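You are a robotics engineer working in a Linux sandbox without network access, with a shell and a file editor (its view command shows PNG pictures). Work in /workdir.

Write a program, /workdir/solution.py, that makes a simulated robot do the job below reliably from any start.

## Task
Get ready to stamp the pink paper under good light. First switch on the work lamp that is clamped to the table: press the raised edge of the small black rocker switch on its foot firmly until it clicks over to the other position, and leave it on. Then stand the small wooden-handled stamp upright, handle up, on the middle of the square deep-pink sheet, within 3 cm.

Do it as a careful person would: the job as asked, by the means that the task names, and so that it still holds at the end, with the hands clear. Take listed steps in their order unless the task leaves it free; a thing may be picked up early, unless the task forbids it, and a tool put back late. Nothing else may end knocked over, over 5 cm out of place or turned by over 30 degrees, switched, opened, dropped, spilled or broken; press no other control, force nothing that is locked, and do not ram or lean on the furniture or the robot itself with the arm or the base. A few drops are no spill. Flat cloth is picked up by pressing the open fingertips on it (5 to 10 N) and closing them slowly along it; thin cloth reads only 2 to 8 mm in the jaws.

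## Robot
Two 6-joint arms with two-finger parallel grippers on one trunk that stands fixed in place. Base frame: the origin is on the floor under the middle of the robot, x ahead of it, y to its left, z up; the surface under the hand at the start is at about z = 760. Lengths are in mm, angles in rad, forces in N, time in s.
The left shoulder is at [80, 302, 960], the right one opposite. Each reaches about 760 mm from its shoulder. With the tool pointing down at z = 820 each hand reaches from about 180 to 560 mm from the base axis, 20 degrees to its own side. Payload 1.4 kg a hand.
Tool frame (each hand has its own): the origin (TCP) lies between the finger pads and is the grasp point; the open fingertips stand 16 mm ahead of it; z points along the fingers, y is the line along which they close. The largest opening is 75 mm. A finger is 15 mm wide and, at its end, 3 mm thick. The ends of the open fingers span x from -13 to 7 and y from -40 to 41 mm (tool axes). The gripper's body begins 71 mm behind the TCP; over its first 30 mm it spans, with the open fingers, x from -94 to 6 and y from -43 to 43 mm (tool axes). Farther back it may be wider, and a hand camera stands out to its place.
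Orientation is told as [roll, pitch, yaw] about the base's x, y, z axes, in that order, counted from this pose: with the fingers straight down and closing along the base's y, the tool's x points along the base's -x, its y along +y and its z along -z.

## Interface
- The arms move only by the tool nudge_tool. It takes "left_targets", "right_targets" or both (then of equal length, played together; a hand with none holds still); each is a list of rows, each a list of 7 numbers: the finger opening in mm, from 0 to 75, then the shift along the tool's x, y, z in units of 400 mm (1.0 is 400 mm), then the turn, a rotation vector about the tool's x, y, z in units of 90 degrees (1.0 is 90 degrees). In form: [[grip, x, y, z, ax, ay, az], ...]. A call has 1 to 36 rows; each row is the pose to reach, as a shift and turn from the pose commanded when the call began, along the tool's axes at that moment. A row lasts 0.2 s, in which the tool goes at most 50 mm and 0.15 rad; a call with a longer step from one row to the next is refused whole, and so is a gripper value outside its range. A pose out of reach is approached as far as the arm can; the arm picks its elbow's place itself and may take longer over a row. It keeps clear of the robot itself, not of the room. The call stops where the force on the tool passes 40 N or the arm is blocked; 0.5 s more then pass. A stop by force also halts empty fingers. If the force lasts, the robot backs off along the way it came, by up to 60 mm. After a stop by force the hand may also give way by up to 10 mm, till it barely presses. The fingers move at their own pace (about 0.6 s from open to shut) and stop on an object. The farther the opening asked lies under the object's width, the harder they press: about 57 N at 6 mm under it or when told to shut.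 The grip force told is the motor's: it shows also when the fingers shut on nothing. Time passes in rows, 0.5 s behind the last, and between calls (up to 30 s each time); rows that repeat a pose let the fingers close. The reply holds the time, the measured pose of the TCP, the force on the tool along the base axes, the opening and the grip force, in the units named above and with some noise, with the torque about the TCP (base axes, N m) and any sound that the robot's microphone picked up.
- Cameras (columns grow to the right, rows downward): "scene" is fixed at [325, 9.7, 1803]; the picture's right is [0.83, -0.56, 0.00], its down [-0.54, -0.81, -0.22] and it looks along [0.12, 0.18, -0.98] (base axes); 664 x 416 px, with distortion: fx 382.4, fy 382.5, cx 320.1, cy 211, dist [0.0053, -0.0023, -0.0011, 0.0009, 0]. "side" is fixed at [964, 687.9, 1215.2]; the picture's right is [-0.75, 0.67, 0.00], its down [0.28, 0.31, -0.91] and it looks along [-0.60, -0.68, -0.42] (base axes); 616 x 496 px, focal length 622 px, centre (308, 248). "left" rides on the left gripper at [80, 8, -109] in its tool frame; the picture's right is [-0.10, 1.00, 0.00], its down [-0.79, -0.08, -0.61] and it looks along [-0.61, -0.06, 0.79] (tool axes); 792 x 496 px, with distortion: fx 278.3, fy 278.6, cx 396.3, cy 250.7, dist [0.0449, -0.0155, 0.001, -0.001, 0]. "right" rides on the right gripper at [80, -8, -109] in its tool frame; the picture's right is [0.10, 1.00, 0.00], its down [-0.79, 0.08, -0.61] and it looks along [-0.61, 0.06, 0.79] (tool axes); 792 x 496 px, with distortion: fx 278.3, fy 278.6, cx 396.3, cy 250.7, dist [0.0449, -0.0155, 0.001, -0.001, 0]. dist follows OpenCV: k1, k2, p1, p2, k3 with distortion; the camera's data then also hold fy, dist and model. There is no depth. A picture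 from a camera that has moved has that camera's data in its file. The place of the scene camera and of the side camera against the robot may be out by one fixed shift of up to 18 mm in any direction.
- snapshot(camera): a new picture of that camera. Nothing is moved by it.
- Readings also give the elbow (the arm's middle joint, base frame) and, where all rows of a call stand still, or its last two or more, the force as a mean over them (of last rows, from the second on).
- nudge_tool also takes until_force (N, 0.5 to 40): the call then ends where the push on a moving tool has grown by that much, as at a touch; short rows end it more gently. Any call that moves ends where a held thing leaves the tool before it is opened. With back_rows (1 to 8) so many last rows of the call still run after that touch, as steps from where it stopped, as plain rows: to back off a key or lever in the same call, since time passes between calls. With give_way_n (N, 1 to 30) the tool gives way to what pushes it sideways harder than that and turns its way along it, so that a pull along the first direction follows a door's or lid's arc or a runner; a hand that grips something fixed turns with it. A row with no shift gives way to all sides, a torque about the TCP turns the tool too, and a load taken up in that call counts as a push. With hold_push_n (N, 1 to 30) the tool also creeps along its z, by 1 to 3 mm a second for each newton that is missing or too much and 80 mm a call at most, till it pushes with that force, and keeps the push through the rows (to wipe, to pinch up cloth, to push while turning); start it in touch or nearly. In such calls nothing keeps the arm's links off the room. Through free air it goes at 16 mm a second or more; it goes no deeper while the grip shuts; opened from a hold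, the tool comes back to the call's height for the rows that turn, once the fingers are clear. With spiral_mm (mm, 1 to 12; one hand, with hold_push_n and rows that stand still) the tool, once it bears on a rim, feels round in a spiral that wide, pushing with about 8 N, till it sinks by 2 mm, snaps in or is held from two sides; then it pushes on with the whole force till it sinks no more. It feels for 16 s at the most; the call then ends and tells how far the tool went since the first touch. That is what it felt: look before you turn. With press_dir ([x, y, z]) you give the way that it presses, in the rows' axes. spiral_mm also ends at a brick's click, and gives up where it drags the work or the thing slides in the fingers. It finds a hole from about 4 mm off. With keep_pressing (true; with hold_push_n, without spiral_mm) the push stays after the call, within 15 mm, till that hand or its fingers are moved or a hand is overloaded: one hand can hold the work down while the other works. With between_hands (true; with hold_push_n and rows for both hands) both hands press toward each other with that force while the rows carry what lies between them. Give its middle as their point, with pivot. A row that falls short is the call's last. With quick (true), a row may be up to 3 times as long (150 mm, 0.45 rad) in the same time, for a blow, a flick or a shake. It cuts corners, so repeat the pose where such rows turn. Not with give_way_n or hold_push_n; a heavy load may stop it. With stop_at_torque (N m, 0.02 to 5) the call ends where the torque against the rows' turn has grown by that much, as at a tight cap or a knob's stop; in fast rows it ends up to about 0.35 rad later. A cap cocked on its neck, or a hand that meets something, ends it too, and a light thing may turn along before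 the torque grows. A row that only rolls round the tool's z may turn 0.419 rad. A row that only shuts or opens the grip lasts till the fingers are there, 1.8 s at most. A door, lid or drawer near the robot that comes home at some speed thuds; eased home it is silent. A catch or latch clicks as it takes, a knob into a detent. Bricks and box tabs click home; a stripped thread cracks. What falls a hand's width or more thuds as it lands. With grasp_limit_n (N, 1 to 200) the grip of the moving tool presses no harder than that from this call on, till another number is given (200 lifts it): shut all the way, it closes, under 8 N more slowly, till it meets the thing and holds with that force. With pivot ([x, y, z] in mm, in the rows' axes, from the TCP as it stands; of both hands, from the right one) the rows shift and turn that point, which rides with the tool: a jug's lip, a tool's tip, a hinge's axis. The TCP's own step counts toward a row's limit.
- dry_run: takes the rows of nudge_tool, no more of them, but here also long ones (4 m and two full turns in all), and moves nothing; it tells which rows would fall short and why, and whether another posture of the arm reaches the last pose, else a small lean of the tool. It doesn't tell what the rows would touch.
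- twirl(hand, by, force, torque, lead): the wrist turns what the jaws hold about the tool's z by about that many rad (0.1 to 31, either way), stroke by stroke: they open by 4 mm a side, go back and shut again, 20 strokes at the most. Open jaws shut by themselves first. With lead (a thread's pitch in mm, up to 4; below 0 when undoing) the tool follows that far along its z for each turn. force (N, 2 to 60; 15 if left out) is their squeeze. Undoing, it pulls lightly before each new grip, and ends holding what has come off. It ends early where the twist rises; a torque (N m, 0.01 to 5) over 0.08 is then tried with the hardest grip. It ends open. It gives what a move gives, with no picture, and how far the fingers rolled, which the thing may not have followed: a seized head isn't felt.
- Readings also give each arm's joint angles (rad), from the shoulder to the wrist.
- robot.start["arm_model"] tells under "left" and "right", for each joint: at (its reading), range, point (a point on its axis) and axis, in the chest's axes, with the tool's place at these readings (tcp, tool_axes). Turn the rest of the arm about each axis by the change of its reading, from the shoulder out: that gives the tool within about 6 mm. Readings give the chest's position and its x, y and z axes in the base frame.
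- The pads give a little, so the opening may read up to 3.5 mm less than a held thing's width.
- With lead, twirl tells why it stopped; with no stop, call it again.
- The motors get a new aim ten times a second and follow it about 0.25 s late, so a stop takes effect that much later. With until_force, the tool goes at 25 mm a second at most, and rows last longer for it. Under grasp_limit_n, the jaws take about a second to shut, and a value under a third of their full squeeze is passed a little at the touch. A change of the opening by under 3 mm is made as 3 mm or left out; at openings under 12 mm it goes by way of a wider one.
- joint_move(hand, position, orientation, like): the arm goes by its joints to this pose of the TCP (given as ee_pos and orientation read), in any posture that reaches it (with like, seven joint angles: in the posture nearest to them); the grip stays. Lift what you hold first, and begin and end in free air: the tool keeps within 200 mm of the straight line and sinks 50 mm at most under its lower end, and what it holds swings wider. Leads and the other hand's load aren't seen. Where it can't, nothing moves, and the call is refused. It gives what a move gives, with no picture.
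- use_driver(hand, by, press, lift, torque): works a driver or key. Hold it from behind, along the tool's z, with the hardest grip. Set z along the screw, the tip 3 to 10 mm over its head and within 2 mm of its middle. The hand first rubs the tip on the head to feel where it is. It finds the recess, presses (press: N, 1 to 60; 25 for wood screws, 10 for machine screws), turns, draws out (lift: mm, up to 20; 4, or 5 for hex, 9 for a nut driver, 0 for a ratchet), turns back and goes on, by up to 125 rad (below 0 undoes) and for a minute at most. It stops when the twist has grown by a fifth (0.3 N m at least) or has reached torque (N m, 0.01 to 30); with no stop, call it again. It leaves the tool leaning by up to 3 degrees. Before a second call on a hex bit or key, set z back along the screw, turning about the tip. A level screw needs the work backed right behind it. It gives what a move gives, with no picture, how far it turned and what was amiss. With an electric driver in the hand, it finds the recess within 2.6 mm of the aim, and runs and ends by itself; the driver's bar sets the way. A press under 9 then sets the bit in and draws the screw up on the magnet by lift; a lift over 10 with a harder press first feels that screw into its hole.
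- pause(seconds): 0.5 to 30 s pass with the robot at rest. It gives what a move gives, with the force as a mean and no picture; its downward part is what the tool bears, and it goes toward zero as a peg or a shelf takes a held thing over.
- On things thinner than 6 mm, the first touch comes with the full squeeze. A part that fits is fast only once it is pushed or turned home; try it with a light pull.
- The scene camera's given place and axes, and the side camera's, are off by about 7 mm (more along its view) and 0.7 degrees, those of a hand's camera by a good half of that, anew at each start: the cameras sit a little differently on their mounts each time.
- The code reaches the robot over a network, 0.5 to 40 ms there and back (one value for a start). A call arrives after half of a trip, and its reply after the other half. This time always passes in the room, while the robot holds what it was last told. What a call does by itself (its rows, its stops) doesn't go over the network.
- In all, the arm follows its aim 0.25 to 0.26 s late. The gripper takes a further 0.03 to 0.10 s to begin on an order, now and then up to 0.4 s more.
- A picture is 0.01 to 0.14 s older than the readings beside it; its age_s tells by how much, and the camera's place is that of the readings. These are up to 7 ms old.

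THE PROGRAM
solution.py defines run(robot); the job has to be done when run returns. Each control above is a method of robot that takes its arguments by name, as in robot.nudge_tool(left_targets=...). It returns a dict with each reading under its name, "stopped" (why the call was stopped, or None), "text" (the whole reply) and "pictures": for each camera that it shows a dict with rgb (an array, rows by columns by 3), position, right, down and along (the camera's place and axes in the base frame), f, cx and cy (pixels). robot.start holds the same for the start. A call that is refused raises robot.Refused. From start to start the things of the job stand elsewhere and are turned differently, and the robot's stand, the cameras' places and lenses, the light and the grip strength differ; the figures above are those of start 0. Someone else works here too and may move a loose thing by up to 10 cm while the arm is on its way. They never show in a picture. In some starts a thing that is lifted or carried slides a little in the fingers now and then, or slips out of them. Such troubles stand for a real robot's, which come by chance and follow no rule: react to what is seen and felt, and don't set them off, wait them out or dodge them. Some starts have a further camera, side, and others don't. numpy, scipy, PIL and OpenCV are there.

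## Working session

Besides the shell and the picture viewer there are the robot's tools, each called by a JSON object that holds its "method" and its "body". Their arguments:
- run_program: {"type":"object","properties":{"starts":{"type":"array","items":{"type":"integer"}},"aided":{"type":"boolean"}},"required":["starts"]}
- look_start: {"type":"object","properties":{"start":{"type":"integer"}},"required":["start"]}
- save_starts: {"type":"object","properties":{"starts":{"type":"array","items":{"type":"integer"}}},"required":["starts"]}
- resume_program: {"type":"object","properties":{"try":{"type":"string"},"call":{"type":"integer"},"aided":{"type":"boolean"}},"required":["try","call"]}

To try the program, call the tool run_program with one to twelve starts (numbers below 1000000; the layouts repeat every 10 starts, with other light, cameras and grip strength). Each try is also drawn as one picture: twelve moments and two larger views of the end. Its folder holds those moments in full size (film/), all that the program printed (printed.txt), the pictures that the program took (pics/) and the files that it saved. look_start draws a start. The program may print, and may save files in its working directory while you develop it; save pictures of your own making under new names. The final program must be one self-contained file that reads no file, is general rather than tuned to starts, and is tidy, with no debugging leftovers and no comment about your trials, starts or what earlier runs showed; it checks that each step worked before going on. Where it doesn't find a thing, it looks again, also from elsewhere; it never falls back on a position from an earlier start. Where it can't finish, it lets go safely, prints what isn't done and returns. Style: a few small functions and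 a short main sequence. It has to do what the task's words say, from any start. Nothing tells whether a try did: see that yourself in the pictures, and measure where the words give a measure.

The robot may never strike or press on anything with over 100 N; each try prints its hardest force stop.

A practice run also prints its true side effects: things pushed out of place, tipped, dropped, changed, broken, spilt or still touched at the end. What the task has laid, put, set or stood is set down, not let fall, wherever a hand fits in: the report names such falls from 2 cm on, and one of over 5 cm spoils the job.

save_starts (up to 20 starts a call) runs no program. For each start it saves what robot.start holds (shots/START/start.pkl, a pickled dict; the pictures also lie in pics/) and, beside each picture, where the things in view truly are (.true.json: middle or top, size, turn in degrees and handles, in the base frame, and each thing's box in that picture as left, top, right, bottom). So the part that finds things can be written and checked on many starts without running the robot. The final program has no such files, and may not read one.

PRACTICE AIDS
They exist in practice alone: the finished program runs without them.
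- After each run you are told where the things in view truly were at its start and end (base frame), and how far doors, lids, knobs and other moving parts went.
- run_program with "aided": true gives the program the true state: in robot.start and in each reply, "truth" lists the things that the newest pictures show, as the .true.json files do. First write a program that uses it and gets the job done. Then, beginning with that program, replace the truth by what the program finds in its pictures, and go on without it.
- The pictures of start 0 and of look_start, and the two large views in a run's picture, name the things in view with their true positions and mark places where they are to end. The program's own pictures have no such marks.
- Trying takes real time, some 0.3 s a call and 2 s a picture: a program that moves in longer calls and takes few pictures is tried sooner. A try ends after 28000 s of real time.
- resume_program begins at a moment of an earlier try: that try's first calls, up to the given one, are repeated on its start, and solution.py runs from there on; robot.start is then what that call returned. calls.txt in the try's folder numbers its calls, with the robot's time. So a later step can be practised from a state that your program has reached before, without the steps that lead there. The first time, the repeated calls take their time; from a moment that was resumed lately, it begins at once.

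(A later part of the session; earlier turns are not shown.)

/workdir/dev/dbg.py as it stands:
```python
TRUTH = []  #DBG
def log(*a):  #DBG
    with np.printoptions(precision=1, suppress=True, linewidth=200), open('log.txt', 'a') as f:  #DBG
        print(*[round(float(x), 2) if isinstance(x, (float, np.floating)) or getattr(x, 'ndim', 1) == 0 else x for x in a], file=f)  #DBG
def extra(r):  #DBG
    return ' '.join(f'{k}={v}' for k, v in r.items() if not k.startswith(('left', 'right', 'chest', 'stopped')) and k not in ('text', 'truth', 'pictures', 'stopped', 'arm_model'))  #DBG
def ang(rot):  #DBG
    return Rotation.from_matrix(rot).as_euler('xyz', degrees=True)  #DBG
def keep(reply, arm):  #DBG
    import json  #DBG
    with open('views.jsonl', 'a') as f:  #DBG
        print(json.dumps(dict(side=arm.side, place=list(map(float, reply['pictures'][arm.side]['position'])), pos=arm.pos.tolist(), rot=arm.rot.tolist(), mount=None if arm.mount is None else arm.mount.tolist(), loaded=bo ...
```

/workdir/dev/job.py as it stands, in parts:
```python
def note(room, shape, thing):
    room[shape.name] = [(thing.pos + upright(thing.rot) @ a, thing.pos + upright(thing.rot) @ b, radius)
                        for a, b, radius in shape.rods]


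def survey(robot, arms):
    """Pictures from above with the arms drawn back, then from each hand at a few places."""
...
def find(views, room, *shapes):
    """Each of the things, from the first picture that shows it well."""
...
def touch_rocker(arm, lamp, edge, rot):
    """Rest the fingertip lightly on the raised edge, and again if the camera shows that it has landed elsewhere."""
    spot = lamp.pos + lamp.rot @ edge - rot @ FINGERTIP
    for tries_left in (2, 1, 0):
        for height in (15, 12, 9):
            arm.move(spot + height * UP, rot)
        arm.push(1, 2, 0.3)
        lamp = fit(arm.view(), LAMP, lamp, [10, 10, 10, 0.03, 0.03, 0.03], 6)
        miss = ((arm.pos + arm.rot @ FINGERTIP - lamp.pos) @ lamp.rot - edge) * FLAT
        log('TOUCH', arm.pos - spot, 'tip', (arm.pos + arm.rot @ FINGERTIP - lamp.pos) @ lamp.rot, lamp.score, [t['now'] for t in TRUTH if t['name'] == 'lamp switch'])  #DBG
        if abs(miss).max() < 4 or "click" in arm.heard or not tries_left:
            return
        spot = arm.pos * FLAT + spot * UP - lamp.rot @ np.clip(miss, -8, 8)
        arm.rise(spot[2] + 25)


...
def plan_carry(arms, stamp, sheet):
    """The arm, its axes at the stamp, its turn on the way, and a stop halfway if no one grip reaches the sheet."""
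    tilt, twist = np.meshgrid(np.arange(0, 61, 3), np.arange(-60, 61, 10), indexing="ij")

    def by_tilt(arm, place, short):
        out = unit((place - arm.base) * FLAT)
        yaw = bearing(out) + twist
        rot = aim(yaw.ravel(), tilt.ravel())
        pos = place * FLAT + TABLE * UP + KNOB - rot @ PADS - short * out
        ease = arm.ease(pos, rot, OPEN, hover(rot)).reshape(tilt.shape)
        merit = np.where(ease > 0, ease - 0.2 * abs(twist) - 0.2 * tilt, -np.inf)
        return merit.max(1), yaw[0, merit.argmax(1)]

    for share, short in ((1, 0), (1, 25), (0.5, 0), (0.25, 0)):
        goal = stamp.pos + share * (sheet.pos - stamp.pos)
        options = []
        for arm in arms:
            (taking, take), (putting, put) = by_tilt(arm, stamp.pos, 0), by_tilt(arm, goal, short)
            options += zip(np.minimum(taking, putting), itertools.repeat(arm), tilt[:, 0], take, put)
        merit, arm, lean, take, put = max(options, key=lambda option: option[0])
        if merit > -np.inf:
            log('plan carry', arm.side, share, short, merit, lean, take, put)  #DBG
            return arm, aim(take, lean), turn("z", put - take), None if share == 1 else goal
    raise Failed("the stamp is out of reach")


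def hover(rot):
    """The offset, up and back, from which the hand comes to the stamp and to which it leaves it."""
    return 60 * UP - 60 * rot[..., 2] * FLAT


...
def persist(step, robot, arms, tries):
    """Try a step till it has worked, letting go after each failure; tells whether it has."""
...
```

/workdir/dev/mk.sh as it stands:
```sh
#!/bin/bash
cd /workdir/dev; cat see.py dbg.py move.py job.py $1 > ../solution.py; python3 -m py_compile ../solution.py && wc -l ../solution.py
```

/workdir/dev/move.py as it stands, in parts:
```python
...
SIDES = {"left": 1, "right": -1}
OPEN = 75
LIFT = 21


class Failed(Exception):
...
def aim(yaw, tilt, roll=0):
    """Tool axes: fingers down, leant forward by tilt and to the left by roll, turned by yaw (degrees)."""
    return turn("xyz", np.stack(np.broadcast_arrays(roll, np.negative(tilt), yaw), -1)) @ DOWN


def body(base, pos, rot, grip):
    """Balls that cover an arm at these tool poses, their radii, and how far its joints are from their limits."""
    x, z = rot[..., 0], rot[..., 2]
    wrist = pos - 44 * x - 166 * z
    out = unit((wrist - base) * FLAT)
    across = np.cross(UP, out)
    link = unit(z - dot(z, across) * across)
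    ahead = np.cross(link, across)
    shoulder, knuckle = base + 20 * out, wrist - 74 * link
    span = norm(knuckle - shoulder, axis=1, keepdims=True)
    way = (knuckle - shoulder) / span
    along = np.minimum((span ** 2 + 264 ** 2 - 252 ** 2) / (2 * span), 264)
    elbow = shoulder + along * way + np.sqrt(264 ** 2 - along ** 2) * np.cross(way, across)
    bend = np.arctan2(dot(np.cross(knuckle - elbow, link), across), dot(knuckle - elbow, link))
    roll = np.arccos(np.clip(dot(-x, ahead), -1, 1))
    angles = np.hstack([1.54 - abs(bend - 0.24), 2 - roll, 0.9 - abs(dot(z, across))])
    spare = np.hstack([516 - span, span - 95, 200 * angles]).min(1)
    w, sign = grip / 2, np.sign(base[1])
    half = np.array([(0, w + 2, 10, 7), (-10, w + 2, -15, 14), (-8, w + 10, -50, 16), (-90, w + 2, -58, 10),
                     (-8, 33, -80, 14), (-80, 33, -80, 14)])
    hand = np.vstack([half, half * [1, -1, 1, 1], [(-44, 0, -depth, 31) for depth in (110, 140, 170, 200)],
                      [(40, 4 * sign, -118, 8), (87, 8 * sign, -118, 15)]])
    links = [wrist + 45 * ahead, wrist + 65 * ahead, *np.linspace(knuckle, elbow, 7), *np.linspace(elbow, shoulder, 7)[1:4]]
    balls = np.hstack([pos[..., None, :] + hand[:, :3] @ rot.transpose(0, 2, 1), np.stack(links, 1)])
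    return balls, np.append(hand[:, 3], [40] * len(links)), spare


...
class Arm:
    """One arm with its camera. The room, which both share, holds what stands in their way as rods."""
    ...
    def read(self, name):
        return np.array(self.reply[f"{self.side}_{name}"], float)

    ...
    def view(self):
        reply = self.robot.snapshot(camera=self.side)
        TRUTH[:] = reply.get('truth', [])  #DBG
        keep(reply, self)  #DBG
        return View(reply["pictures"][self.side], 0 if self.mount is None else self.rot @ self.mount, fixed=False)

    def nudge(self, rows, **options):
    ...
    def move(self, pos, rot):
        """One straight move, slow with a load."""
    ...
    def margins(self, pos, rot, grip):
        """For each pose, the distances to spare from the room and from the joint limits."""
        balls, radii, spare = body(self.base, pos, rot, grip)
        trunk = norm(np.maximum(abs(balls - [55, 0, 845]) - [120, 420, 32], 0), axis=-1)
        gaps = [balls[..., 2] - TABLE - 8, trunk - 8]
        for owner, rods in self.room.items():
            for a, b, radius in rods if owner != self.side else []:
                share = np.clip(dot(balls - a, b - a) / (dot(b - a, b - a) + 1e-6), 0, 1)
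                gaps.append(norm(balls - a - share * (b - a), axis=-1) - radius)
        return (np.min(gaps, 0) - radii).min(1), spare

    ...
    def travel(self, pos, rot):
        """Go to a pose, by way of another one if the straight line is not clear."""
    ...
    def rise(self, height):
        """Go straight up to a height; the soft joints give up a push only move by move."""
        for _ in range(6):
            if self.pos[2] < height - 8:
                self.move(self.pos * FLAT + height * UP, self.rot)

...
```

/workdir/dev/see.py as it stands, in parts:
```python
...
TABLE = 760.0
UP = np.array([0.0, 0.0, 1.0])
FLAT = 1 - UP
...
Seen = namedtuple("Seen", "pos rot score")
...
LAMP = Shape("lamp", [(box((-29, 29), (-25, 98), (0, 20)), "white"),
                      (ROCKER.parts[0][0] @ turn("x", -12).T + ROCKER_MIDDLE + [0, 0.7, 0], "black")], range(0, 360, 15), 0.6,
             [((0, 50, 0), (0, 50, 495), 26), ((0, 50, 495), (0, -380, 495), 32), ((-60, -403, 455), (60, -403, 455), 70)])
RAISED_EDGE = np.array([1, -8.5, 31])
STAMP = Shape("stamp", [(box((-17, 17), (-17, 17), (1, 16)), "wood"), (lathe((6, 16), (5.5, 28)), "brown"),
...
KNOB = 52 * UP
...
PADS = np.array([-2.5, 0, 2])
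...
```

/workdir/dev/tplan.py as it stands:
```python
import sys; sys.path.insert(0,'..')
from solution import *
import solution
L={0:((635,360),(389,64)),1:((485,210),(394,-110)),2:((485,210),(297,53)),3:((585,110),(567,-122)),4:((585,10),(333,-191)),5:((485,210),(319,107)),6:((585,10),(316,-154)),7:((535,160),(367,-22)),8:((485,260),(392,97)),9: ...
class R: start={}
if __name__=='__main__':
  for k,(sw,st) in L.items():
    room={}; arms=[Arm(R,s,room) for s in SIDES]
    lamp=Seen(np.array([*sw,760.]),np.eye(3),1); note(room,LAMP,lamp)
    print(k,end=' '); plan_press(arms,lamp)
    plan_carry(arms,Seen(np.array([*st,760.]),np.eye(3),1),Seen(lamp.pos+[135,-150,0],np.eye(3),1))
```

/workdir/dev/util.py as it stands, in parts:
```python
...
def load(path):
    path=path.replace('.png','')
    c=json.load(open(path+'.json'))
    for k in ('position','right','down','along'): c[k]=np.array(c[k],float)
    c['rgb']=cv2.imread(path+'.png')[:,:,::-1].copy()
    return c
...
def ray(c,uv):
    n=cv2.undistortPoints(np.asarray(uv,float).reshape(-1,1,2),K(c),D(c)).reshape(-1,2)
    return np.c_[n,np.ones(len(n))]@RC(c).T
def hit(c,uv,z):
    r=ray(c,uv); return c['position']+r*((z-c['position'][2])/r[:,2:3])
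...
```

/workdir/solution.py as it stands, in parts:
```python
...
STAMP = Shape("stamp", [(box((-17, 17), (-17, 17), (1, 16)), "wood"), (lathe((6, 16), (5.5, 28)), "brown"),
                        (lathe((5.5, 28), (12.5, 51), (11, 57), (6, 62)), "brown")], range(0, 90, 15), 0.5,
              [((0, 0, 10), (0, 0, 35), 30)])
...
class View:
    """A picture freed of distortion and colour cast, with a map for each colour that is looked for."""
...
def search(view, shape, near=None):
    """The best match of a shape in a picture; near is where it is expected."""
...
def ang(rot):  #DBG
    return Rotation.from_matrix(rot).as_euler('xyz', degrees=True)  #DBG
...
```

```bash
cd /workdir/dev; python3 - <<'E'
from util import *
np.set_printoptions(precision=1,suppress=True)
c=load('../runs/019_start29/pics/039_scene'); s=load('../runs/019_start29/pics/000_side')
px=lambda X,Y:(60+X/2.4-.5,Y/2.4-.5)
c['position']+=[11,-19.2,0]; s['position']+=[10.8,-7.7,12.4]
def atx(c,uv,x):
    r=ray(c,uv); return c['position']+r*((x-c['position'][0])/r[:,:1])
for x in (172.5,175):
    print(atx(c,[px(705,124),px(701,172),px(440,630),px(222,990)],x))
    print(atx(s,[(525,176),(522,188),(578,495),(556,495)],x))
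h=load('../runs/019_start29/pics/036_left')
print(h['position'])
print('stamp top',hit(h,[(304,199)],822))
for x in (160,165,170): print(x,atx(h,[(100,254),(300,253),(100,135),(243,167),(400,204)],x))
print('table edge',hit(h,[(50,82),(243,146),(400,192)],760))
E
cd ../runs; for r in 0*; do grep -ih "moved\|someone" $r/printed.txt | head -2 | sed "s/^/$r /"; done | cut -c1-200; cat 019_start29/printed.txt | cut -c1-300
```

```text
[[ 172.5  419.4  880.1]
 [ 172.5  418.9  821.6]
 [ 172.5  -21.2  812.4]
 [ 172.5 -293.6  832.2]]
[[ 172.5 -332.   890.5]
 [ 172.5 -347.8  863.4]
 [ 172.5  339.1  898.5]
 [ 172.5  280.4  835.8]]
[[ 175.   412.9  888.3]
 [ 175.   412.5  830.3]
 [ 175.   -23.4  821.2]
 [ 175.  -293.2  840.8]]
[[ 175.  -308.9  899.2]
 [ 175.  -324.4  872.7]
 [ 175.   347.6  907.1]
 [ 175.   290.2  845.7]]
[351.5  88.8 899. ]
stamp top [[161.9 -49.6 822. ]]
160 [[ 160.    62.3  872.7]
 [ 160.   -45.4  866.9]
 [ 160.    64.4  813.7]
 [ 160.    -2.8  808.8]
 [ 160.  -191.9  797.4]]
165 [[ 165.    63.   873.4]
 [ 165.   -41.9  867.8]
 [ 165.    65.1  815.9]
 [ 165.    -0.4  811.1]
 [ 165.  -184.5  800.1]]
170 [[ 170.    63.7  874.1]
 [ 170.   -38.4  868.6]
 [ 170.    65.7  818.2]
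 [ 170.     2.   813.5]
 [ 170.  -177.2  802.7]]
table edge [[  96.2   78.7  760. ]
 [  99.6  -32.   760. ]
 [ 125.3 -245.3  760. ]]
006_start4 Not done: the lamp is not switched on, and the stamp is not moved.
014_start14 Not done: the lamp is not switched on, and the stamp is not moved.
015_start14 Not done: the lamp is not switched on, and the stamp is not moved.
015_start3 Not done: the lamp is not switched on, and the stamp is not moved.
stand_stamp: the stamp is not where it was seen
stand_stamp: the stamp is out of reach
stand_stamp: the stamp is out of reach
stand_stamp: the stamp is out of reach
stand_stamp: the stamp is out of reach
stand_stamp: the stamp is out of reach
stand_stamp: the stamp is out of reach
stand_stamp: the stamp is out of reach
Not done: the stamp does not stand on the middle of the pink sheet.
```

```bash
cd /workdir/dev; cp job.py job_v4.py; cp move.py move_v4.py; cp see.py see_v4.py
cat > e3.py <<'E'


def run(robot):
    room = {}
    arms = [Arm(robot, side, room) for side in SIDES]
    arm = arms[0]
    arm.nudge([[0] * 6])
    for tilt in (-30, -45):
        rot = aim(0, tilt)
        knob = np.array([200, -42, 812.0])
        arm.travel(knob + hover(rot) * 1.2, rot)
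        arm.view()
        for x in (200, 190, 185, 180, 175, 170, 160):
            pos = np.array([x, -42, 812.0]) - rot @ PADS
            shift = arm.rot.T @ (pos - arm.pos); spin = Rotation.from_matrix(arm.rot.T @ rot).as_rotvec()
            rows = np.outer(np.linspace(0, 1, 6)[1:], np.append(shift / 400, spin / (np.pi / 2))).tolist()
            r = robot.dry_run(left_targets=[[75, *row] for row in rows])
            print(tilt, x, arm.margins(pos, rot[None], 75), r['text'][:400])
E
./mk.sh e3.py
```

```text
694 ../solution.py
```

{"method": "resume_program", "body": {"try": "019_start29", "call": 31, "aided": true}}

```text
start 29: the program crashed; ended at 63 s after 10 calls; force stops 0; side effects: none; picture: runs/020_start29/film.png
truly, at the start (base frame, mm): lamp switch middle [485.0, 261.0, 785.0], turned to -12.0 degrees (shut -12.0, open 12.0); star stamp middle [251.0, -82.0, 791.0], turned -32.0 degrees; pink sheet middle [620.0, 110.0, 760.0], its own corners [[540.0, 177.0, 760.0], [553.0, 30.0, 760.0], [700.0, 43.0, 760.0], [687.0, 190.0, 760.0]], 100% lying open; green paper offcut middle [435.0, -225.0, 761.0], its own corners [[415.0, -196.0, 761.0], [445.0, -259.0, 762.0], [455.0, -254.0, 762.0], [426.0, -191.0, 761.0]], 100% lying open; pink paper offcut middle [485.0, -215.0, 761.0], its own corners [[491.0, -187.0, 761.0], [463.0, -234.0, 761.0], [480.0, -244.0, 761.0], [507.0, -196.0, 761.0]], 100% lying open; purple paper offcut middle [545.0, -238.0, 761.0], its own corners [[521.0, -239.0, 761.0], [563.0, -254.0, 762.0], [569.0, -237.0, 762.0], [527.0, -222.0, 761.0]], 100% lying open; pink woven strip middle [475.0, -85.0, 760.0], its own corners [[454.0, -5.0, 760.0], [471.0, -167.0, 760.0], [496.0, -164.0,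 760.0], [479.0, -3.0, 760.0]], 100% lying open; artificial rose posy middle [656.0, -310.0, 781.0], turned -90.0 degrees; folded white sheet middle [514.0, -512.0, 762.0], its own corners [[567.0, -399.0, 760.0], [607.0, -602.0, 760.0], [606.0, -604.0, 761.0], [563.0, -398.0, 761.0]], 52% lying open; orange woven strip middle [505.0, -82.0, 761.0], its own corners [[484.0, 0.0, 761.0], [501.0, -165.0, 761.0], [526.0, -163.0, 761.0], [509.0, 2.0, 761.0]], 100% lying open; woven paper mat middle [520.0, -80.0, 761.0], its own corners [[428.0, -14.0, 760.0], [443.0, -163.0, 760.0], [612.0, -146.0, 760.0], [597.0, 4.0, 760.0]], 100% lying open; purple woven strip middle [535.0, -78.0, 761.0], its own corners [[514.0, 1.0, 760.0], [531.0, -160.0, 760.0], [556.0, -158.0, 760.0], [539.0, 3.0, 760.0]], 100% lying open; white woven strip middle [565.0, -75.0, 761.0], its own corners [[544.0, 6.0, 761.0], [561.0, -159.0, 761.0], [586.0, -156.0, 760.0], [568.0, 9.0, 760.0]], 100% lying open; lamp arm middle [485.0, 122.0, 1253.0], turned to 0.0 degrees (shut 0.0, open 60.0); lamp head middle [484.0, -143.0, 1208.0], turned to 0.0 degrees (shut 0.0, open 45.0); eraser middle [725.0, -430.0, 766.0], turned -110.0 degrees
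truly, at the end (base frame, mm): lamp switch middle [485.0, 259.0, 785.0], turned to 12.0 degrees (shut -12.0, open 12.0); star stamp middle [188.0, -42.0, 791.0], turned -26.0 degrees; pink sheet middle [620.0, 110.0, 760.0], its own corners [[540.0, 177.0, 760.0], [553.0, 30.0, 760.0], [700.0, 43.0, 760.0], [687.0, 190.0, 760.0]], 100% lying open; pink woven strip middle [475.0, -85.0, 760.0], its own corners [[454.0, -5.0, 760.0], [471.0, -167.0, 760.0], [496.0, -164.0, 760.0], [479.0, -3.0, 760.0]], 100% lying open; green paper offcut middle [435.0, -225.0, 761.0], its own corners [[415.0, -196.0, 761.0], [445.0, -259.0, 762.0], [455.0, -254.0, 762.0], [426.0, -191.0, 761.0]], 100% lying open; folded white sheet middle [514.0, -512.0, 762.0], its own corners [[567.0, -399.0, 760.0], [607.0, -602.0, 760.0], [606.0, -604.0, 761.0], [563.0, -398.0, 761.0]], 52% lying open; orange woven strip middle [505.0, -82.0, 761.0], its own corners [[484.0, 0.0, 761.0], [501.0, -165.0, 761.0], [526.0, -163.0, 761.0], [509.0, 2.0, 761.0]], 100% lying open; woven paper mat middle [520.0, -80.0, 761.0], its own corners [[428.0, -14.0, 760.0], [443.0, -163.0, 760.0], [612.0, -146.0, 760.0], [597.0, 4.0, 760.0]], 100% lying open; pink paper offcut middle [485.0, -215.0, 761.0], its own corners [[491.0, -187.0, 761.0], [463.0, -234.0, 761.0], [480.0, -244.0, 761.0], [507.0, -196.0, 761.0]], 100% lying open; purple woven strip middle [535.0, -78.0, 761.0], its own corners [[514.0, 1.0, 760.0], [531.0, -160.0, 760.0], [556.0, -158.0, 760.0], [539.0, 3.0, 760.0]], 100% lying open; purple paper offcut middle [545.0, -238.0, 761.0], its own corners [[521.0, -239.0, 761.0], [563.0, -254.0, 762.0], [569.0, -237.0, 762.0], [527.0, -222.0, 761.0]], 100% lying open; white woven strip middle [565.0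, -75.0, 761.0], its own corners [[544.0, 6.0, 761.0], [561.0, -159.0, 761.0], [586.0, -156.0, 760.0], [568.0, 9.0, 760.0]], 100% lying open; artificial rose posy middle [656.0, -310.0, 781.0], turned -90.0 degrees; lamp head middle [484.0, -143.0, 1208.0], turned to 0.0 degrees (shut 0.0, open 45.0)
truly, parts that move: lamp switch turns from -12 (shut) to 12 (open) degrees: -12 at the start, -12 to 12 on the way, 12 at the end; lamp arm turns from 0 (shut) to 60 (open) degrees: 0 at the start, 0 to 0 on the way, 0 at the end; lamp head turns from 0 (shut) to 45 (open) degrees: 0 at the start, 0 to 0 on the way, 0 at the end; pencil button slides from 0 (shut) to 2 (open) mm: -0 at the start, -0 to -0 on the way, -0 at the end
-30 200 (array([4.98382423]), array([68.70955208])) every row is in reach
-30 190 (array([-3.92505074]), array([74.61994847])) every row is in reach
-30 185 (array([-7.29901719]), array([77.50665184])) every row is in reach
-30 180 (array([-8.32179677]), array([80.35207049])) every row is in reach
-30 175 (array([-8.32179677]), array([83.15911458])) left hand would fall short: row 5 (row 5: the arm would meet the robot's body; short by 9.0 mm and 0.0 rad; no clear posture reaches the last pose from here; it does with the tool turned by [0.0, -0.524, 0.0] rad about the base axes)
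-30 170 (array([-12.00480947]), array([85.93043926])) left hand would fall short: row 5 (row 5: the arm would meet the robot's body; short by 16.0 mm and 0.0 rad; no clear posture reaches the last pose from here)
-30 160 (array([-22.]), array([91.37544879])) left hand would fall short: row 4, 5 (row 4: the arm would meet the robot's body; short by 6.0 mm and 0.0 rad; no clear posture reaches the last pose from here)
Traceback (most recent call last):
  File "solution.py", line 687, in run
    arm.travel(knob + hover(rot) * 1.2, rot)
    ~~~~~~~~~~^^^^^^^^^^^^^^^^^^^^^^^^^^^^^^
  File "solution.py", line 366, in travel
    raise Failed(f"the {self.side} arm has no clear way")
<run_path>.Failed: the left arm has no clear way
```

```bash
cd /workdir/dev; ls ../runs/020_start29/pics; cat ../runs/020_start29/log.txt; cat > t12.py <<'E'
import sys; sys.path.insert(0,'..')
from solution import *
from util import load
import glob
np.set_printoptions(precision=1,suppress=True)
for f in sorted(glob.glob(sys.argv[1]+'/pics/*left.png')):
    c=load(f); v=View(c,0,False); s=search(v,STAMP); print(f,s.pos,ang(s.rot),s.score)
E
python3 t12.py ../runs/020_start29
```

```text
040_scene.json
040_scene.png
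043_left.json
043_left.png
   l  [288.3 400.  909.5] [-0.  0. 24.] F [-2.5 -1.7 -1.2] w 74.2  t=58.8
 travel left legs 1 here/there 86.3 4.26
  to [236. -42. 884.]
   l  [242.9 -36.4 884.5] [ 0. 30.  1.] F [-3.4  4.9 -0.7] w 74.2  t=62.7
 no way left [250.9 -42.  884. ] 3.75 -75.95
../runs/020_start29/pics/043_left.png [191.7 -32.9 770.1] [ 3.1 -2.7 64.8] 0.8772230351871361
```

View /workdir/runs/020_start29/pics/043_left.png

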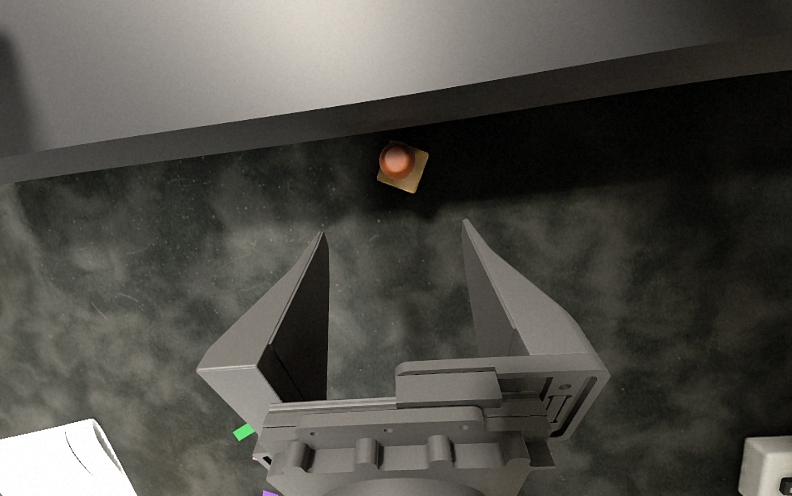

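```bash
cd /workdir/runs; sed -n '/plan press/,/SWITCH/p' 019_start18/log.txt | cut -c1-170; echo; grep -v '^   [lr] \|^  to' 019_start25/log.txt | sed -n '/SWITCH/,$p' | cut -c1-170; grep -h "TOUCH" 017*/log.txt 018*/log.txt 019*/log.txt | cut -c1-100
```

```text
plan press left -35.0 -12.0 6.0 59.72 (array([16.7]), array([35.5]))
  to [359.1 160.5 950. ]
   l  [363.  163.6 954.4] [ -1. -63. -23.] F [0.4 1.2 2.6] w 75.0  t=14.5
fingers left [ 8.1 -1.1 -3.1] 0.55
  to [436.7 225.2 877.3]
   l  [436.2 223.2 876.1] [  6.  12. -34.] F [-1.5 -0.2 -0.1] w 0.0  t=18.4
see lamp [483.8 261.4 764.3] [ 0.7 -3.5  3.7] 0.87
   miss [10.1  0.1 -1.5]
  to [472.1 240.7 851.6]
   l  [471.9 241.2 851.8] [  6.  12. -34.] F [-7.6  1.7 -0.3] w 0.0  t=20.5
see lamp [484.1 260.9 763.4] [ 0.4 -2.6  3.5] 0.86
   miss [ 1.  -0.8 -1. ]
  to [486.8 248.6 832.8]
   l  [486.9 247.9 831.7] [  6.  12. -34.] F [-7.7  1.5  0. ] w 0.0  t=22.3
see lamp [484.  260.6 763.3] [ 0.4 -2.2  3.6] 0.8
   miss [-0.1  0.4  0.9]
  to [486.8 248.3 823.6]
   l  [486.3 248.4 824. ] [  6.  12. -34.] F [-7.   1.1 -0.6] w 0.0  t=24.2
  to [486.8 248.3 820.6]
   l  [487.  248.7 819.7] [  6.  12. -34.] F [ 2.5 -2.   0.2] w 0.0  t=25.4
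  to [486.8 248.3 817.6]
   l  [487.  248.5 818.6] [  6.  12. -34.] F [ 3.5 -1.4  0.4] w 0.0  t=26.5
   l 1 [489.6 248.5 805.4] [  6.  12. -34.] F [ 0.8 -0.9  1.8] w 0.0  t=29.0
TOUCH [ 2.8  0.2 -3.2] tip [ 5.2 -8.4 28.1] 0.75 [-11.6]
  to [489.6 248.5 833.4]
   l  [486.  249.6 822.1] [  6.  13. -34.] F [-3.3  0.6 -0.9] w 0.0  t=30.3
  to [486.  249.6 833.4]
   l  [485.2 249.7 830.8] [  6.  13. -34.] F [-1.3  0.  -1.5] w 0.0  t=31.4
  to [485.4 248.1 823.4]
   l  [485.7 249.1 824.3] [  6.  12. -34.] F [ 7.9 -2.1  0.1] w 0.0  t=32.6
  to [485.4 248.1 820.4]
   l  [485.7 248.4 820. ] [  6.  12. -34.] F [ 5.4 -1.7 -1.2] w 0.0  t=33.7
  to [485.4 248.1 817.4]
   l  [485.7 248.4 818.8] [  6.  12. -34.] F [ 5.5 -0.6 -0.7] w 0.0  t=34.8
   l 1 [490.6 248.  809.7] [  7.  11. -34.] F [ 1.6 -0.8  1.4] w 0.0  t=37.4
TOUCH [ 5.2 -0.1  1.3] tip [ 6.2 -8.  31.8] 0.78 [-11.9]
  to [490.6 248.  833.2]
   l  [486.9 248.3 823.1] [  6.  12. -34.] F [-2.1 -0.1 -1.8] w 0.0  t=38.6
  to [486.9 248.3 833.2]
   l  [486.7 248.4 831. ] [  6.  12. -34.] F [-0.9 -0.6 -1.8] w 0.0  t=39.8
  to [485.4 247.2 823.2]
   l  [486.4 248.1 825.5] [  6.  12. -34.] F [ 6.7 -2.  -0.4] w 0.0  t=40.9
  to [485.4 247.2 820.2]
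   l  [484.3 247.5 819.5] [  6.  12. -34.] F [ 5.4 -1.3 -0.7] w 0.0  t=42.0
  to [485.4 247.2 817.2]
   l  [485.4 247.5 820. ] [  6.  12. -34.] F [-1.4  0.4 -1. ] w 0.0  t=43.2
   l 1 [491.7 245.9 811.9] [  7.  10. -34.] F [ 0.4 -0.1  1.6] w 0.0  t=45.7
TOUCH [ 6.3 -1.3  3.7] tip [ 7.5 -8.5 34.3] 0.78 [-11.9]
   l 4 [491.8 245.3 800. ] [  6.  11. -34.] F [-5.   1.4  4. ] w 0.0  t=48.4 heard=click
   l 1 [491.9 245.4 800. ] [  6.  11. -34.] F [-4.3  0.7  5.1] w 0.0  t=53.9
  to [491.9 245.4 838.6]
   l  [488.6 246.1 817.9] [  6.  12. -34.] F [-3.6  0.3 -0.9] w 0.0  t=55.2
  to [488.6 246.1 838.6]
   l  [488.8 245.6 837.7] [  6.  12. -34.] F [-3.   0.6 -1.6] w 0.0  t=56.4
  to [447.2 222.7 873.6]
   l  [448.5 224.1 876.8] [  6.  12. -34.] F [ 5.7 -1.5  0.5] w 0.0  t=57.7
SWITCH click angle 11.07 0.78 [12.0]

SWITCH click angle 20.29 0.82 [12.0]
 travel left legs 2 here/there 41.87 98.1
found stamp True [319.6 108.1 759. ] 0.71
found pink sheet True [618.3  61.1 757. ] 0.94
plan carry left 1 0 55.2 39.0 -46.48 -23.16
see stamp [288.3 143.8 771.7] [-2.7 -0.6 20. ] 0.88
   miss [-36.9  39.5   6.9]
 no way left [269.8 164.4 856.5] 20.43 -13.22
TROUBLE the left arm has no clear way
found stamp True [291.3 161.8 758.8] 0.76
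found pink sheet True [618.4  61.1 756.8] 0.94
plan carry right 1 0 52.2 54.0 73.4 32.89
fingers right [ 5.9 -1.1 -8.4] 0.55
see stamp [297.5 165.4 756.1] [-3.4 -0.9 18.1] 0.72
   miss [ 2.1 10.1  3.9]
see stamp [297.1 165.9 757.9] [-4.2 -0.1 17.6] 0.83
   miss [ 2.9 -1.2 -0.2]
see stamp [296.6 165.6 758.5] [-4.3 -0.1 17.3] 0.89
   miss [0.7 2.5 2.2]
see stamp [296.8 166.2 759.2] [-4.3 -0.2 19.1] 0.84
   miss [0.8 1.  1.1]
see sheet [623.4  56.3 759.1] [-0.7  3.1 96.6] 0.81 [[542.0, 24.0, 825.0]]
   held [-1.8  1.2  6.9] [-1.7  0.2 71.3] 0.87 [([594.0, 41.0, 813.0], 2)]
closer [ 0.6 -0.   0.4] 0.85 [  4.1   1.2 -73.7]
   held [-1.8  1.2  6.9] [-1.7  0.2 71.3] 0.87 [([594.0, 41.0, 813.0], 2)]
touched -0.3
RESULT [-8.  -5.8  0.2] [-6.2 -4.6 -1.2] 0.78 0.82 true [-11.  -8.  31.]
TOUCH [-0.9 -0.4 -6.5] tip [-1.7 -8.  27.1] miss [-3.5  2.5  0. ] 0.71 [11.7]
TOUCH [-0.   0.3 -3.6] tip [-0.  -8.4 29.2] miss [-1.   0.5  0. ] 0.71 [-11.4]
TOUCH [ 2.2 -0.1 -1.3] tip [ 0.9 -9.1 32. ] miss [ 0.9 -0.6  0. ] 0.71 [-11.6]
TOUCH [-0.8  0.8 -2.2] tip [ 0.6 -7.2 30.3] miss [-0.   2.1  0. ] 0.76 [-11.3]
TOUCH [-0.   0.1 -4.5] tip [ 2.7 -8.1 26.9] 0.71 [-11.6]
TOUCH [-1.5 -1.4 -4.6] tip [-1.4 -9.  28. ] 0.68 [12.0]
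TOUCH [-1.6 -0.7 -6.9] tip [-0.9 -6.7 26.8] 0.71 [11.7]
TOUCH [1.9 1.1 0.3] tip [ 1.9 -7.1 32.4] 0.7 [-6.7]
TOUCH [ 0.8 -2.2 -5.3] tip [  3.1 -11.9  26.4] 0.65 [-2.0]
TOUCH [ 1.4 -0.2 -1.7] tip [ 4.  -8.7 30.1] 0.74 [-11.6]
TOUCH [ 1.6  0.5 -4.4] tip [ 3.9 -6.7 27.4] 0.72 [-11.6]
TOUCH [-0.5 -0.9 -2.1] tip [ 1.9 -9.8 30.2] 0.68 [-11.5]
TOUCH [ 2.8  0.2 -3.2] tip [ 5.2 -8.4 28.1] 0.75 [-11.6]
TOUCH [ 5.2 -0.1  1.3] tip [ 6.2 -8.  31.8] 0.78 [-11.9]
TOUCH [ 6.3 -1.3  3.7] tip [ 7.5 -8.5 34.3] 0.78 [-11.9]
TOUCH [ 1.5  0.1 -4. ] tip [  1.4 -10.2  28. ] 0.72 [-11.6]
TOUCH [-0.1 -0.9 -3.5] tip [ 1.1 -8.9 29.4] 0.76 [-0.9]
TOUCH [ 0.9 -1.2 -5.2] tip [ 4.8 -9.9 25.7] 0.71 [-11.6]
TOUCH [-1.2 -0.3 -2.4] tip [  1.2 -12.2  30.5] 0.7 [-10.4]
TOUCH [ 1.6  0.  -2.4] tip [ 3.7 -8.4 28.6] 0.74 [-10.8]
TOUCH [-0.4  0.4 -3. ] tip [-0.2 -7.2 28.7] 0.76 [-11.4]
TOUCH [-0.5 -0.7 -5.1] tip [ 1.1 -7.3 27.7] 0.74 [11.8]
```

```bash
cd /workdir/dev; python3 - <<'E'
import re
def sub(f,a,b):
    s=open(f).read(); assert s.count(a)==1,(f,a,s.count(a)); open(f,'w').write(s.replace(a,b))
sub('see.py','RAISED_EDGE = np.array([1, -8.5, 31])','RAISED_EDGE = np.array([0, -8.5, 31])')
sub('move.py','LIFT = 21\n','LIFT = 21\nOFF_TRUNK = np.array([200, -np.inf, 0])\n')
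sub('move.py','''                      [(40, 4 * sign, -118, 8), (87, 8 * sign, -118, 15)]])''',
'''                      [(40, 4 * sign, -118, 8), (87, 8 * sign, -118, 15), (25, 0, -35, 8), (50, 0, -70, 8)]])''')
sub('move.py','"""Balls that cover an arm at these tool poses, their radii, and how far its joints are from their limits."""',
'"""Balls that cover an arm and its line of sight at these tool poses, their radii, and what its joints have to spare."""')
sub('move.py','abs(balls - [55, 0, 845]) - [120, 420, 32]','abs(balls - [55, 0, 850]) - [120, 420, 30]')
sub('move.py','trunk - 8]','trunk - 3]')
sub('move.py','self.move(self.pos * FLAT + height * UP, self.rot)','self.move(np.maximum(self.pos * FLAT + height * UP, OFF_TRUNK), self.rot)')
sub('job.py','np.arange(0, 61, 3), np.arange(-60, 61, 10)','np.arange(-36, 61, 3), np.arange(-80, 81, 10)')
sub('job.py','pos = place * FLAT + TABLE * UP + KNOB - rot @ PADS - short * out','pos = np.maximum(place * FLAT, OFF_TRUNK) + TABLE * UP + KNOB - rot @ PADS - short * out')
sub('job.py','0.2 * tilt,','0.2 * abs(tilt),')
sub('job.py','''        if abs(miss).max() < 4 or "click" in arm.heard or not tries_left:
            return
        spot = arm.pos * FLAT + spot * UP - lamp.rot @ np.clip(miss, -8, 8)''','''        if (abs(miss) < [5.5, 4, 1]).all() or "click" in arm.heard or not tries_left:
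            return
        spot = spot - lamp.rot @ np.clip(miss, -8, 8)''')
E
./mk.sh; cat > tgrid.py <<'E'
import sys; sys.path.insert(0,'..')
from solution import *
import solution
from tplan import L,R
last=[None]
solution.log=lambda *a: last.__setitem__(0,a)
for k in map(int,sys.argv[1:]):
    sw,st=L[k]
    print('layout',k,'stamp',st)
    room={}; arms=[Arm(R,s,room) for s in SIDES]
    lamp=Seen(np.array([*sw,760.]),np.eye(3),1); note(room,LAMP,lamp)
    sheet=Seen(lamp.pos+[135,-150,0],np.eye(3),1)
    for dx in (100,50,0,-35,-70,-100):
        row=[]
        for dy in (100,50,0,-50,-100):
            if np.hypot(dx,dy)>112: row.append(' '*27); continue
            try:
                plan_carry(arms,Seen(np.array([st[0]+dx,st[1]+dy,760.]),np.eye(3),1),sheet)
                _,side,share,short,merit,lean,take,put=last[0]
                row.append(f'{side[0]} {share:<4} {short:2} m{merit:3.0f} t{lean:3} {take:4.0f}  ')
            except Failed: row.append('   ---                     ')
        print(f'x={st[0]+dx:4}',*row)
E
time python3 tgrid.py 9 2 5 4 3 0
```

```text
677 ../solution.py
layout 9 stamp (251, -82)
x= 351                             l 1     0 m 58 t 33  -49   l 1     0 m 58 t 33  -53   l 1     0 m 58 t 33  -56                              
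x= 301 l 1     0 m 58 t 33  -49   l 1     0 m 58 t 33  -54   l 1     0 m 58 t 33  -58   l 1     0 m 58 t 33  -61   l 1     0 m 58 t 33  -63  
x= 251 l 1     0 m 48 t 33 -106   l 1     0 m 49 t 36 -100   l 1     0 m 50 t 33 -103   l 1     0 m 50 t 33 -106   l 1     0 m 50 t 33 -108  
x= 216 l 1     0 m 17 t 39 -141   l 1     0 m 23 t 42 -145   l 1     0 m 27 t 45 -148   l 1     0 m 30 t 45 -150   l 1     0 m 22 t 45 -142  
x= 181                             l 0.5   0 m 26 t-27   10   r 0.5   0 m 23 t-18   21   l 1     0 m-24 t 57 -154                              
x= 151                             l 0.5   0 m 29 t-30    5   r 0.5   0 m 26 t-21   27   l 1     0 m-13 t 48 -158                              
layout 2 stamp (297, 53)
x= 397                             l 1     0 m 57 t 39  -30   l 1     0 m 57 t 39  -36   l 1     0 m 57 t 39  -41                              
x= 347 l 1     0 m 55 t 39  -37   l 1     0 m 57 t 39  -34   l 1     0 m 57 t 39  -41   l 1     0 m 57 t 39  -46   l 1     0 m 57 t 39  -50  
x= 297 r 1     0 m 54 t 54   62   l 1     0 m 53 t 39  -60   l 1     0 m 55 t 39  -56   l 1     0 m 56 t 39  -51   l 1     0 m 57 t 39  -56  
x= 262 r 1     0 m 51 t 51   86   l 1     0 m 52 t 36  -74   l 1     0 m 53 t 36  -71   l 1     0 m 53 t 39  -76   l 1     0 m 53 t 39  -80  
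x= 227                             r 1     0 m 36 t 48  147   r 1     0 m 34 t 48  145   l 1     0 m 39 t 42 -141                              
x= 197                             l 0.5   0 m 35 t-27  -15   l 0.5   0 m 32 t-27  -11   l 0.5   0 m 26 t-24   -5                              
layout 5 stamp (319, 107)
x= 419                             l 1     0 m 57 t 39  -22   l 1     0 m 57 t 39  -28   l 1     0 m 57 t 39  -34                              
x= 369 l 1     0 m 57 t 39  -17   l 1     0 m 57 t 39  -25   l 1     0 m 57 t 39  -32   l 1     0 m 57 t 39  -38   l 1     0 m 57 t 39  -43  
x= 319 r 1     0 m 54 t 54   63   r 1     0 m 54 t 54   60   l 1     0 m 55 t 39  -47   l 1     0 m 57 t 39  -43   l 1     0 m 57 t 39  -49  
x= 284 r 1     0 m 54 t 54   66   r 1     0 m 52 t 54   74   l 1     0 m 53 t 39  -61   l 1     0 m 55 t 39  -57   l 1     0 m 55 t 39  -63  
x= 249                             r 1     0 m 47 t 51  108   r 1     0 m 47 t 51  105   r 1     0 m 47 t 51  102                              
x= 219                             r 1     0 m 32 t 48  151   r 1     0 m 32 t 48  149   r 1     0 m 30 t 45  146                              
layout 4 stamp (333, -191)
x= 433                             r 1     0 m 54 t 57   23   r 1     0 m 54 t 57   16   r 1     0 m 54 t 57    9                              
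x= 383 r 1     0 m 54 t 57   33   r 1     0 m 52 t 57   26   r 1     0 m 50 t 57   39   r 1     0 m 50 t 57   30   r 1     0 m 48 t 57   32  
x= 333 r 1     0 m 50 t 57   57   r 1     0 m 48 t 57   60   r 1     0 m 48 t 57   52   r 1     0 m 37 t 51   52   r 1     0 m 35 t 51   52  
x= 298 r 1     0 m 48 t 57   71   r 1     0 m 47 t 54   64   r 1     0 m 37 t 51   65   r 1     0 m 34 t 51   64   r 1     0 m 33 t 51   62  
x= 263                             r 1     0 m 37 t 51   78   r 1     0 m 34 t 51   78   r 1     0 m 27 t 48   76                              
x= 233                             r 1     0 m 11 t 48  103   r 0.5   0 m 54 t -3   42   r 0.5   0 m 52 t -6   39                              
layout 3 stamp (567, -122)
x= 667                             r 1     0 m 26 t 60   21   r 1     0 m 26 t 60   16   r 1     0 m 26 t 60   12                              
x= 617 r 1     0 m 26 t 60   27   r 1     0 m 26 t 60   22   r 1     0 m 26 t 60   18   r 1     0 m 26 t 60   13   r 1     0 m 26 t 60    8  
x= 567 r 1     0 m 26 t 60   29   r 1     0 m 26 t 60   24   r 1     0 m 26 t 60   19   r 1     0 m 26 t 60   14   r 1     0 m 26 t 60    9  
x= 532 r 1     0 m 26 t 60   30   r 1     0 m 26 t 60   26   r 1     0 m 26 t 60   21   r 1     0 m 26 t 60   15   r 1     0 m 26 t 60    9  
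x= 497                             r 1     0 m 26 t 60   28   r 1     0 m 26 t 60   22   r 1     0 m 26 t 60   16                              
x= 467                             r 1     0 m 26 t 60   29   r 1     0 m 26 t 60   24   r 1     0 m 26 t 60   17                              
layout 0 stamp (389, 64)
x= 489                             l 1     0 m 20 t 60  -23   l 1     0 m 20 t 60  -29   l 1     0 m 20 t 60  -34                              
x= 439 l 1     0 m 20 t 60  -20   l 1     0 m 20 t 60  -26   l 1     0 m 20 t 60  -32   l 1     0 m 20 t 60  -37   l 1     0 m 20 t 60  -42  
x= 389 l 1     0 m 20 t 60  -42   l 1     0 m 20 t 60  -29   l 1     0 m 20 t 60  -36   l 1     0 m 20 t 60  -41   l 1     0 m 20 t 60  -46  
x= 354 l 1     0 m 20 t 60  -55   l 1     0 m 20 t 60  -52   l 1     0 m 20 t 60  -49   l 1     0 m 20 t 60  -44   l 1     0 m 20 t 60  -49  
x= 319                             l 1     0 m 20 t 60  -66   l 1     0 m 20 t 60  -62   l 1     0 m 20 t 60  -58                              
x= 289                             l 1     0 m 20 t 60  -69   l 1     0 m 20 t 60  -76   l 1     0 m 20 t 60  -71                              
real	0m7.940s
user	0m7.146s
sys	0m0.595s
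```

```bash
cd /workdir/dev; python3 - <<'E'
def sub(f,a,b):
    s=open(f).read(); assert s.count(a)==1,(f,a,s.count(a)); open(f,'w').write(s.replace(a,b))
sub('job.py','for share, short in ((1, 0), (1, 25), (0.5, 0), (0.25, 0)):','for share, short, least in ((1, 0, 10), (1, 25, 5), (0.5, 0, 5), (0.25, 0, -50)):')
sub('job.py','if merit > -np.inf:','if merit > least:')
E
cat > e3.py <<'E'


def run(robot):
    room = {}
    arms = [Arm(robot, side, room) for side in SIDES]
    for arm in arms:
        arm.nudge([[0] * 6])
    find(survey(robot, arms), room, LAMP)
    print(persist(stand_stamp, robot, arms, 5))
E
./mk.sh e3.py
```

```text
686 ../solution.py
```

{"method": "resume_program", "body": {"try": "019_start29", "call": 31, "aided": true}}

```text
start 29: the program ran to its end; ended at 146 s after 60 calls; force stops 0; side effects: none; picture: runs/021_start29/film.png
truly, at the start (base frame, mm): lamp switch middle [485.0, 261.0, 785.0], turned to -12.0 degrees (shut -12.0, open 12.0); star stamp middle [251.0, -82.0, 791.0], turned -32.0 degrees; pink sheet middle [620.0, 110.0, 760.0], its own corners [[540.0, 177.0, 760.0], [553.0, 30.0, 760.0], [700.0, 43.0, 760.0], [687.0, 190.0, 760.0]], 100% lying open; green paper offcut middle [435.0, -225.0, 761.0], its own corners [[415.0, -196.0, 761.0], [445.0, -259.0, 762.0], [455.0, -254.0, 762.0], [426.0, -191.0, 761.0]], 100% lying open; pink paper offcut middle [485.0, -215.0, 761.0], its own corners [[491.0, -187.0, 761.0], [463.0, -234.0, 761.0], [480.0, -244.0, 761.0], [507.0, -196.0, 761.0]], 100% lying open; purple paper offcut middle [545.0, -238.0, 761.0], its own corners [[521.0, -239.0, 761.0], [563.0, -254.0, 762.0], [569.0, -237.0, 762.0], [527.0, -222.0, 761.0]], 100% lying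 open; pink woven strip middle [475.0, -85.0, 760.0], its own corners [[454.0, -5.0, 760.0], [471.0, -167.0, 760.0], [496.0, -164.0, 760.0], [479.0, -3.0, 760.0]], 100% lying open; artificial rose posy middle [656.0, -310.0, 781.0], turned -90.0 degrees; folded white sheet middle [514.0, -512.0, 762.0], its own corners [[567.0, -399.0, 760.0], [607.0, -602.0, 760.0], [606.0, -604.0, 761.0], [563.0, -398.0, 761.0]], 52% lying open; orange woven strip middle [505.0, -82.0, 761.0], its own corners [[484.0, 0.0, 761.0], [501.0, -165.0, 761.0], [526.0, -163.0, 761.0], [509.0, 2.0, 761.0]], 100% lying open; woven paper mat middle [520.0, -80.0, 761.0], its own corners [[428.0, -14.0, 760.0], [443.0, -163.0, 760.0], [612.0, -146.0, 760.0], [597.0, 4.0, 760.0]], 100% lying open; purple woven strip middle [535.0, -78.0, 761.0], its own corners [[514.0, 1.0, 760.0], [531.0, -160.0, 760.0], [556.0, -158.0, 760.0], [539.0, 3.0, 760.0]], 100% lying open; white woven strip middle [565.0, -75.0, 761.0], its own corners [[544.0, 6.0, 761.0], [561.0, -159.0, 761.0], [586.0, -156.0, 760.0], [568.0, 9.0, 760.0]], 100% lying open; lamp arm middle [485.0, 122.0, 1253.0], turned to 0.0 degrees (shut 0.0, open 60.0); lamp head middle [484.0, -143.0, 1208.0], turned to 0.0 degrees (shut 0.0, open 45.0); eraser middle [725.0, -430.0, 766.0], turned -110.0 degrees
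truly, at the end (base frame, mm): lamp switch middle [485.0, 259.0, 785.0], turned to 12.0 degrees (shut -12.0, open 12.0); star stamp middle [614.0, 116.0, 791.0], turned -134.0 degrees; pink sheet middle [623.0, 109.0, 760.0], its own corners [[545.0, 179.0, 760.0], [553.0, 31.0, 760.0], [701.0, 39.0, 760.0], [692.0, 187.0, 760.0]], 100% lying open; green paper offcut middle [435.0, -225.0, 761.0], its own corners [[415.0, -196.0, 761.0], [445.0, -259.0, 762.0], [455.0, -254.0, 762.0], [426.0, -191.0, 761.0]], 100% lying open; folded white sheet middle [514.0, -512.0, 762.0], its own corners [[567.0, -399.0, 760.0], [607.0, -602.0, 760.0], [606.0, -604.0, 761.0], [563.0, -398.0, 761.0]], 52% lying open; pink paper offcut middle [485.0, -215.0, 761.0], its own corners [[491.0, -187.0, 761.0], [463.0, -234.0, 761.0], [480.0, -244.0, 761.0], [507.0, -196.0, 761.0]], 100% lying open; purple paper offcut middle [545.0, -238.0, 761.0], its own corners [[521.0, -239.0, 761.0], [563.0, -254.0, 762.0], [569.0, -237.0, 762.0], [527.0, -222.0, 761.0]], 100% lying open; artificial rose posy middle [656.0, -310.0, 781.0], turned -90.0 degrees; pink woven strip middle [475.0, -85.0, 760.0], its own corners [[454.0, -5.0, 760.0], [471.0, -167.0, 760.0], [496.0, -164.0, 760.0], [479.0, -3.0, 760.0]], 100% lying open; red mechanical pencil middle [554.0, -687.0, 764.0], turned 114.0 degrees; orange woven strip middle [505.0, -82.0, 761.0], its own corners [[484.0, 0.0, 761.0], [501.0, -165.0, 761.0], [526.0, -163.0, 761.0], [509.0, 2.0, 761.0]], 100% lying open; woven paper mat middle [520.0, -80.0, 761.0], its own corners [[428.0, -14.0, 760.0], [443.0, -163.0, 760.0], [612.0, -146.0, 760.0], [597.0, 4.0, 760.0]], 100% lying open; purple woven strip middle [535.0, -78.0, 761.0], its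 own corners [[514.0, 1.0, 760.0], [531.0, -160.0, 760.0], [556.0, -158.0, 760.0], [539.0, 3.0, 760.0]], 100% lying open; pencil button middle [620.0, -660.0, 766.0], slid to -0.0 (shut 0.0, open 2.0); lamp head middle [484.0, -143.0, 1208.0], turned to 0.0 degrees (shut 0.0, open 45.0)
truly, parts that move: lamp switch turns from -12 (shut) to 12 (open) degrees: -12 at the start, -12 to 12 on the way, 12 at the end; lamp arm turns from 0 (shut) to 60 (open) degrees: 0 at the start, 0 to 0 on the way, 0 at the end; lamp head turns from 0 (shut) to 45 (open) degrees: 0 at the start, 0 to 0 on the way, 0 at the end; blue ink pad lid turns from 0 (shut) to 125 (open) degrees: -0 at the start, -0 to -0 on the way, -0 at the end; pencil button slides from 0 (shut) to 2 (open) mm: -0 at the start, -0 to -0 on the way, -0 at the end
stand_stamp: the stamp needs another grip
True
```

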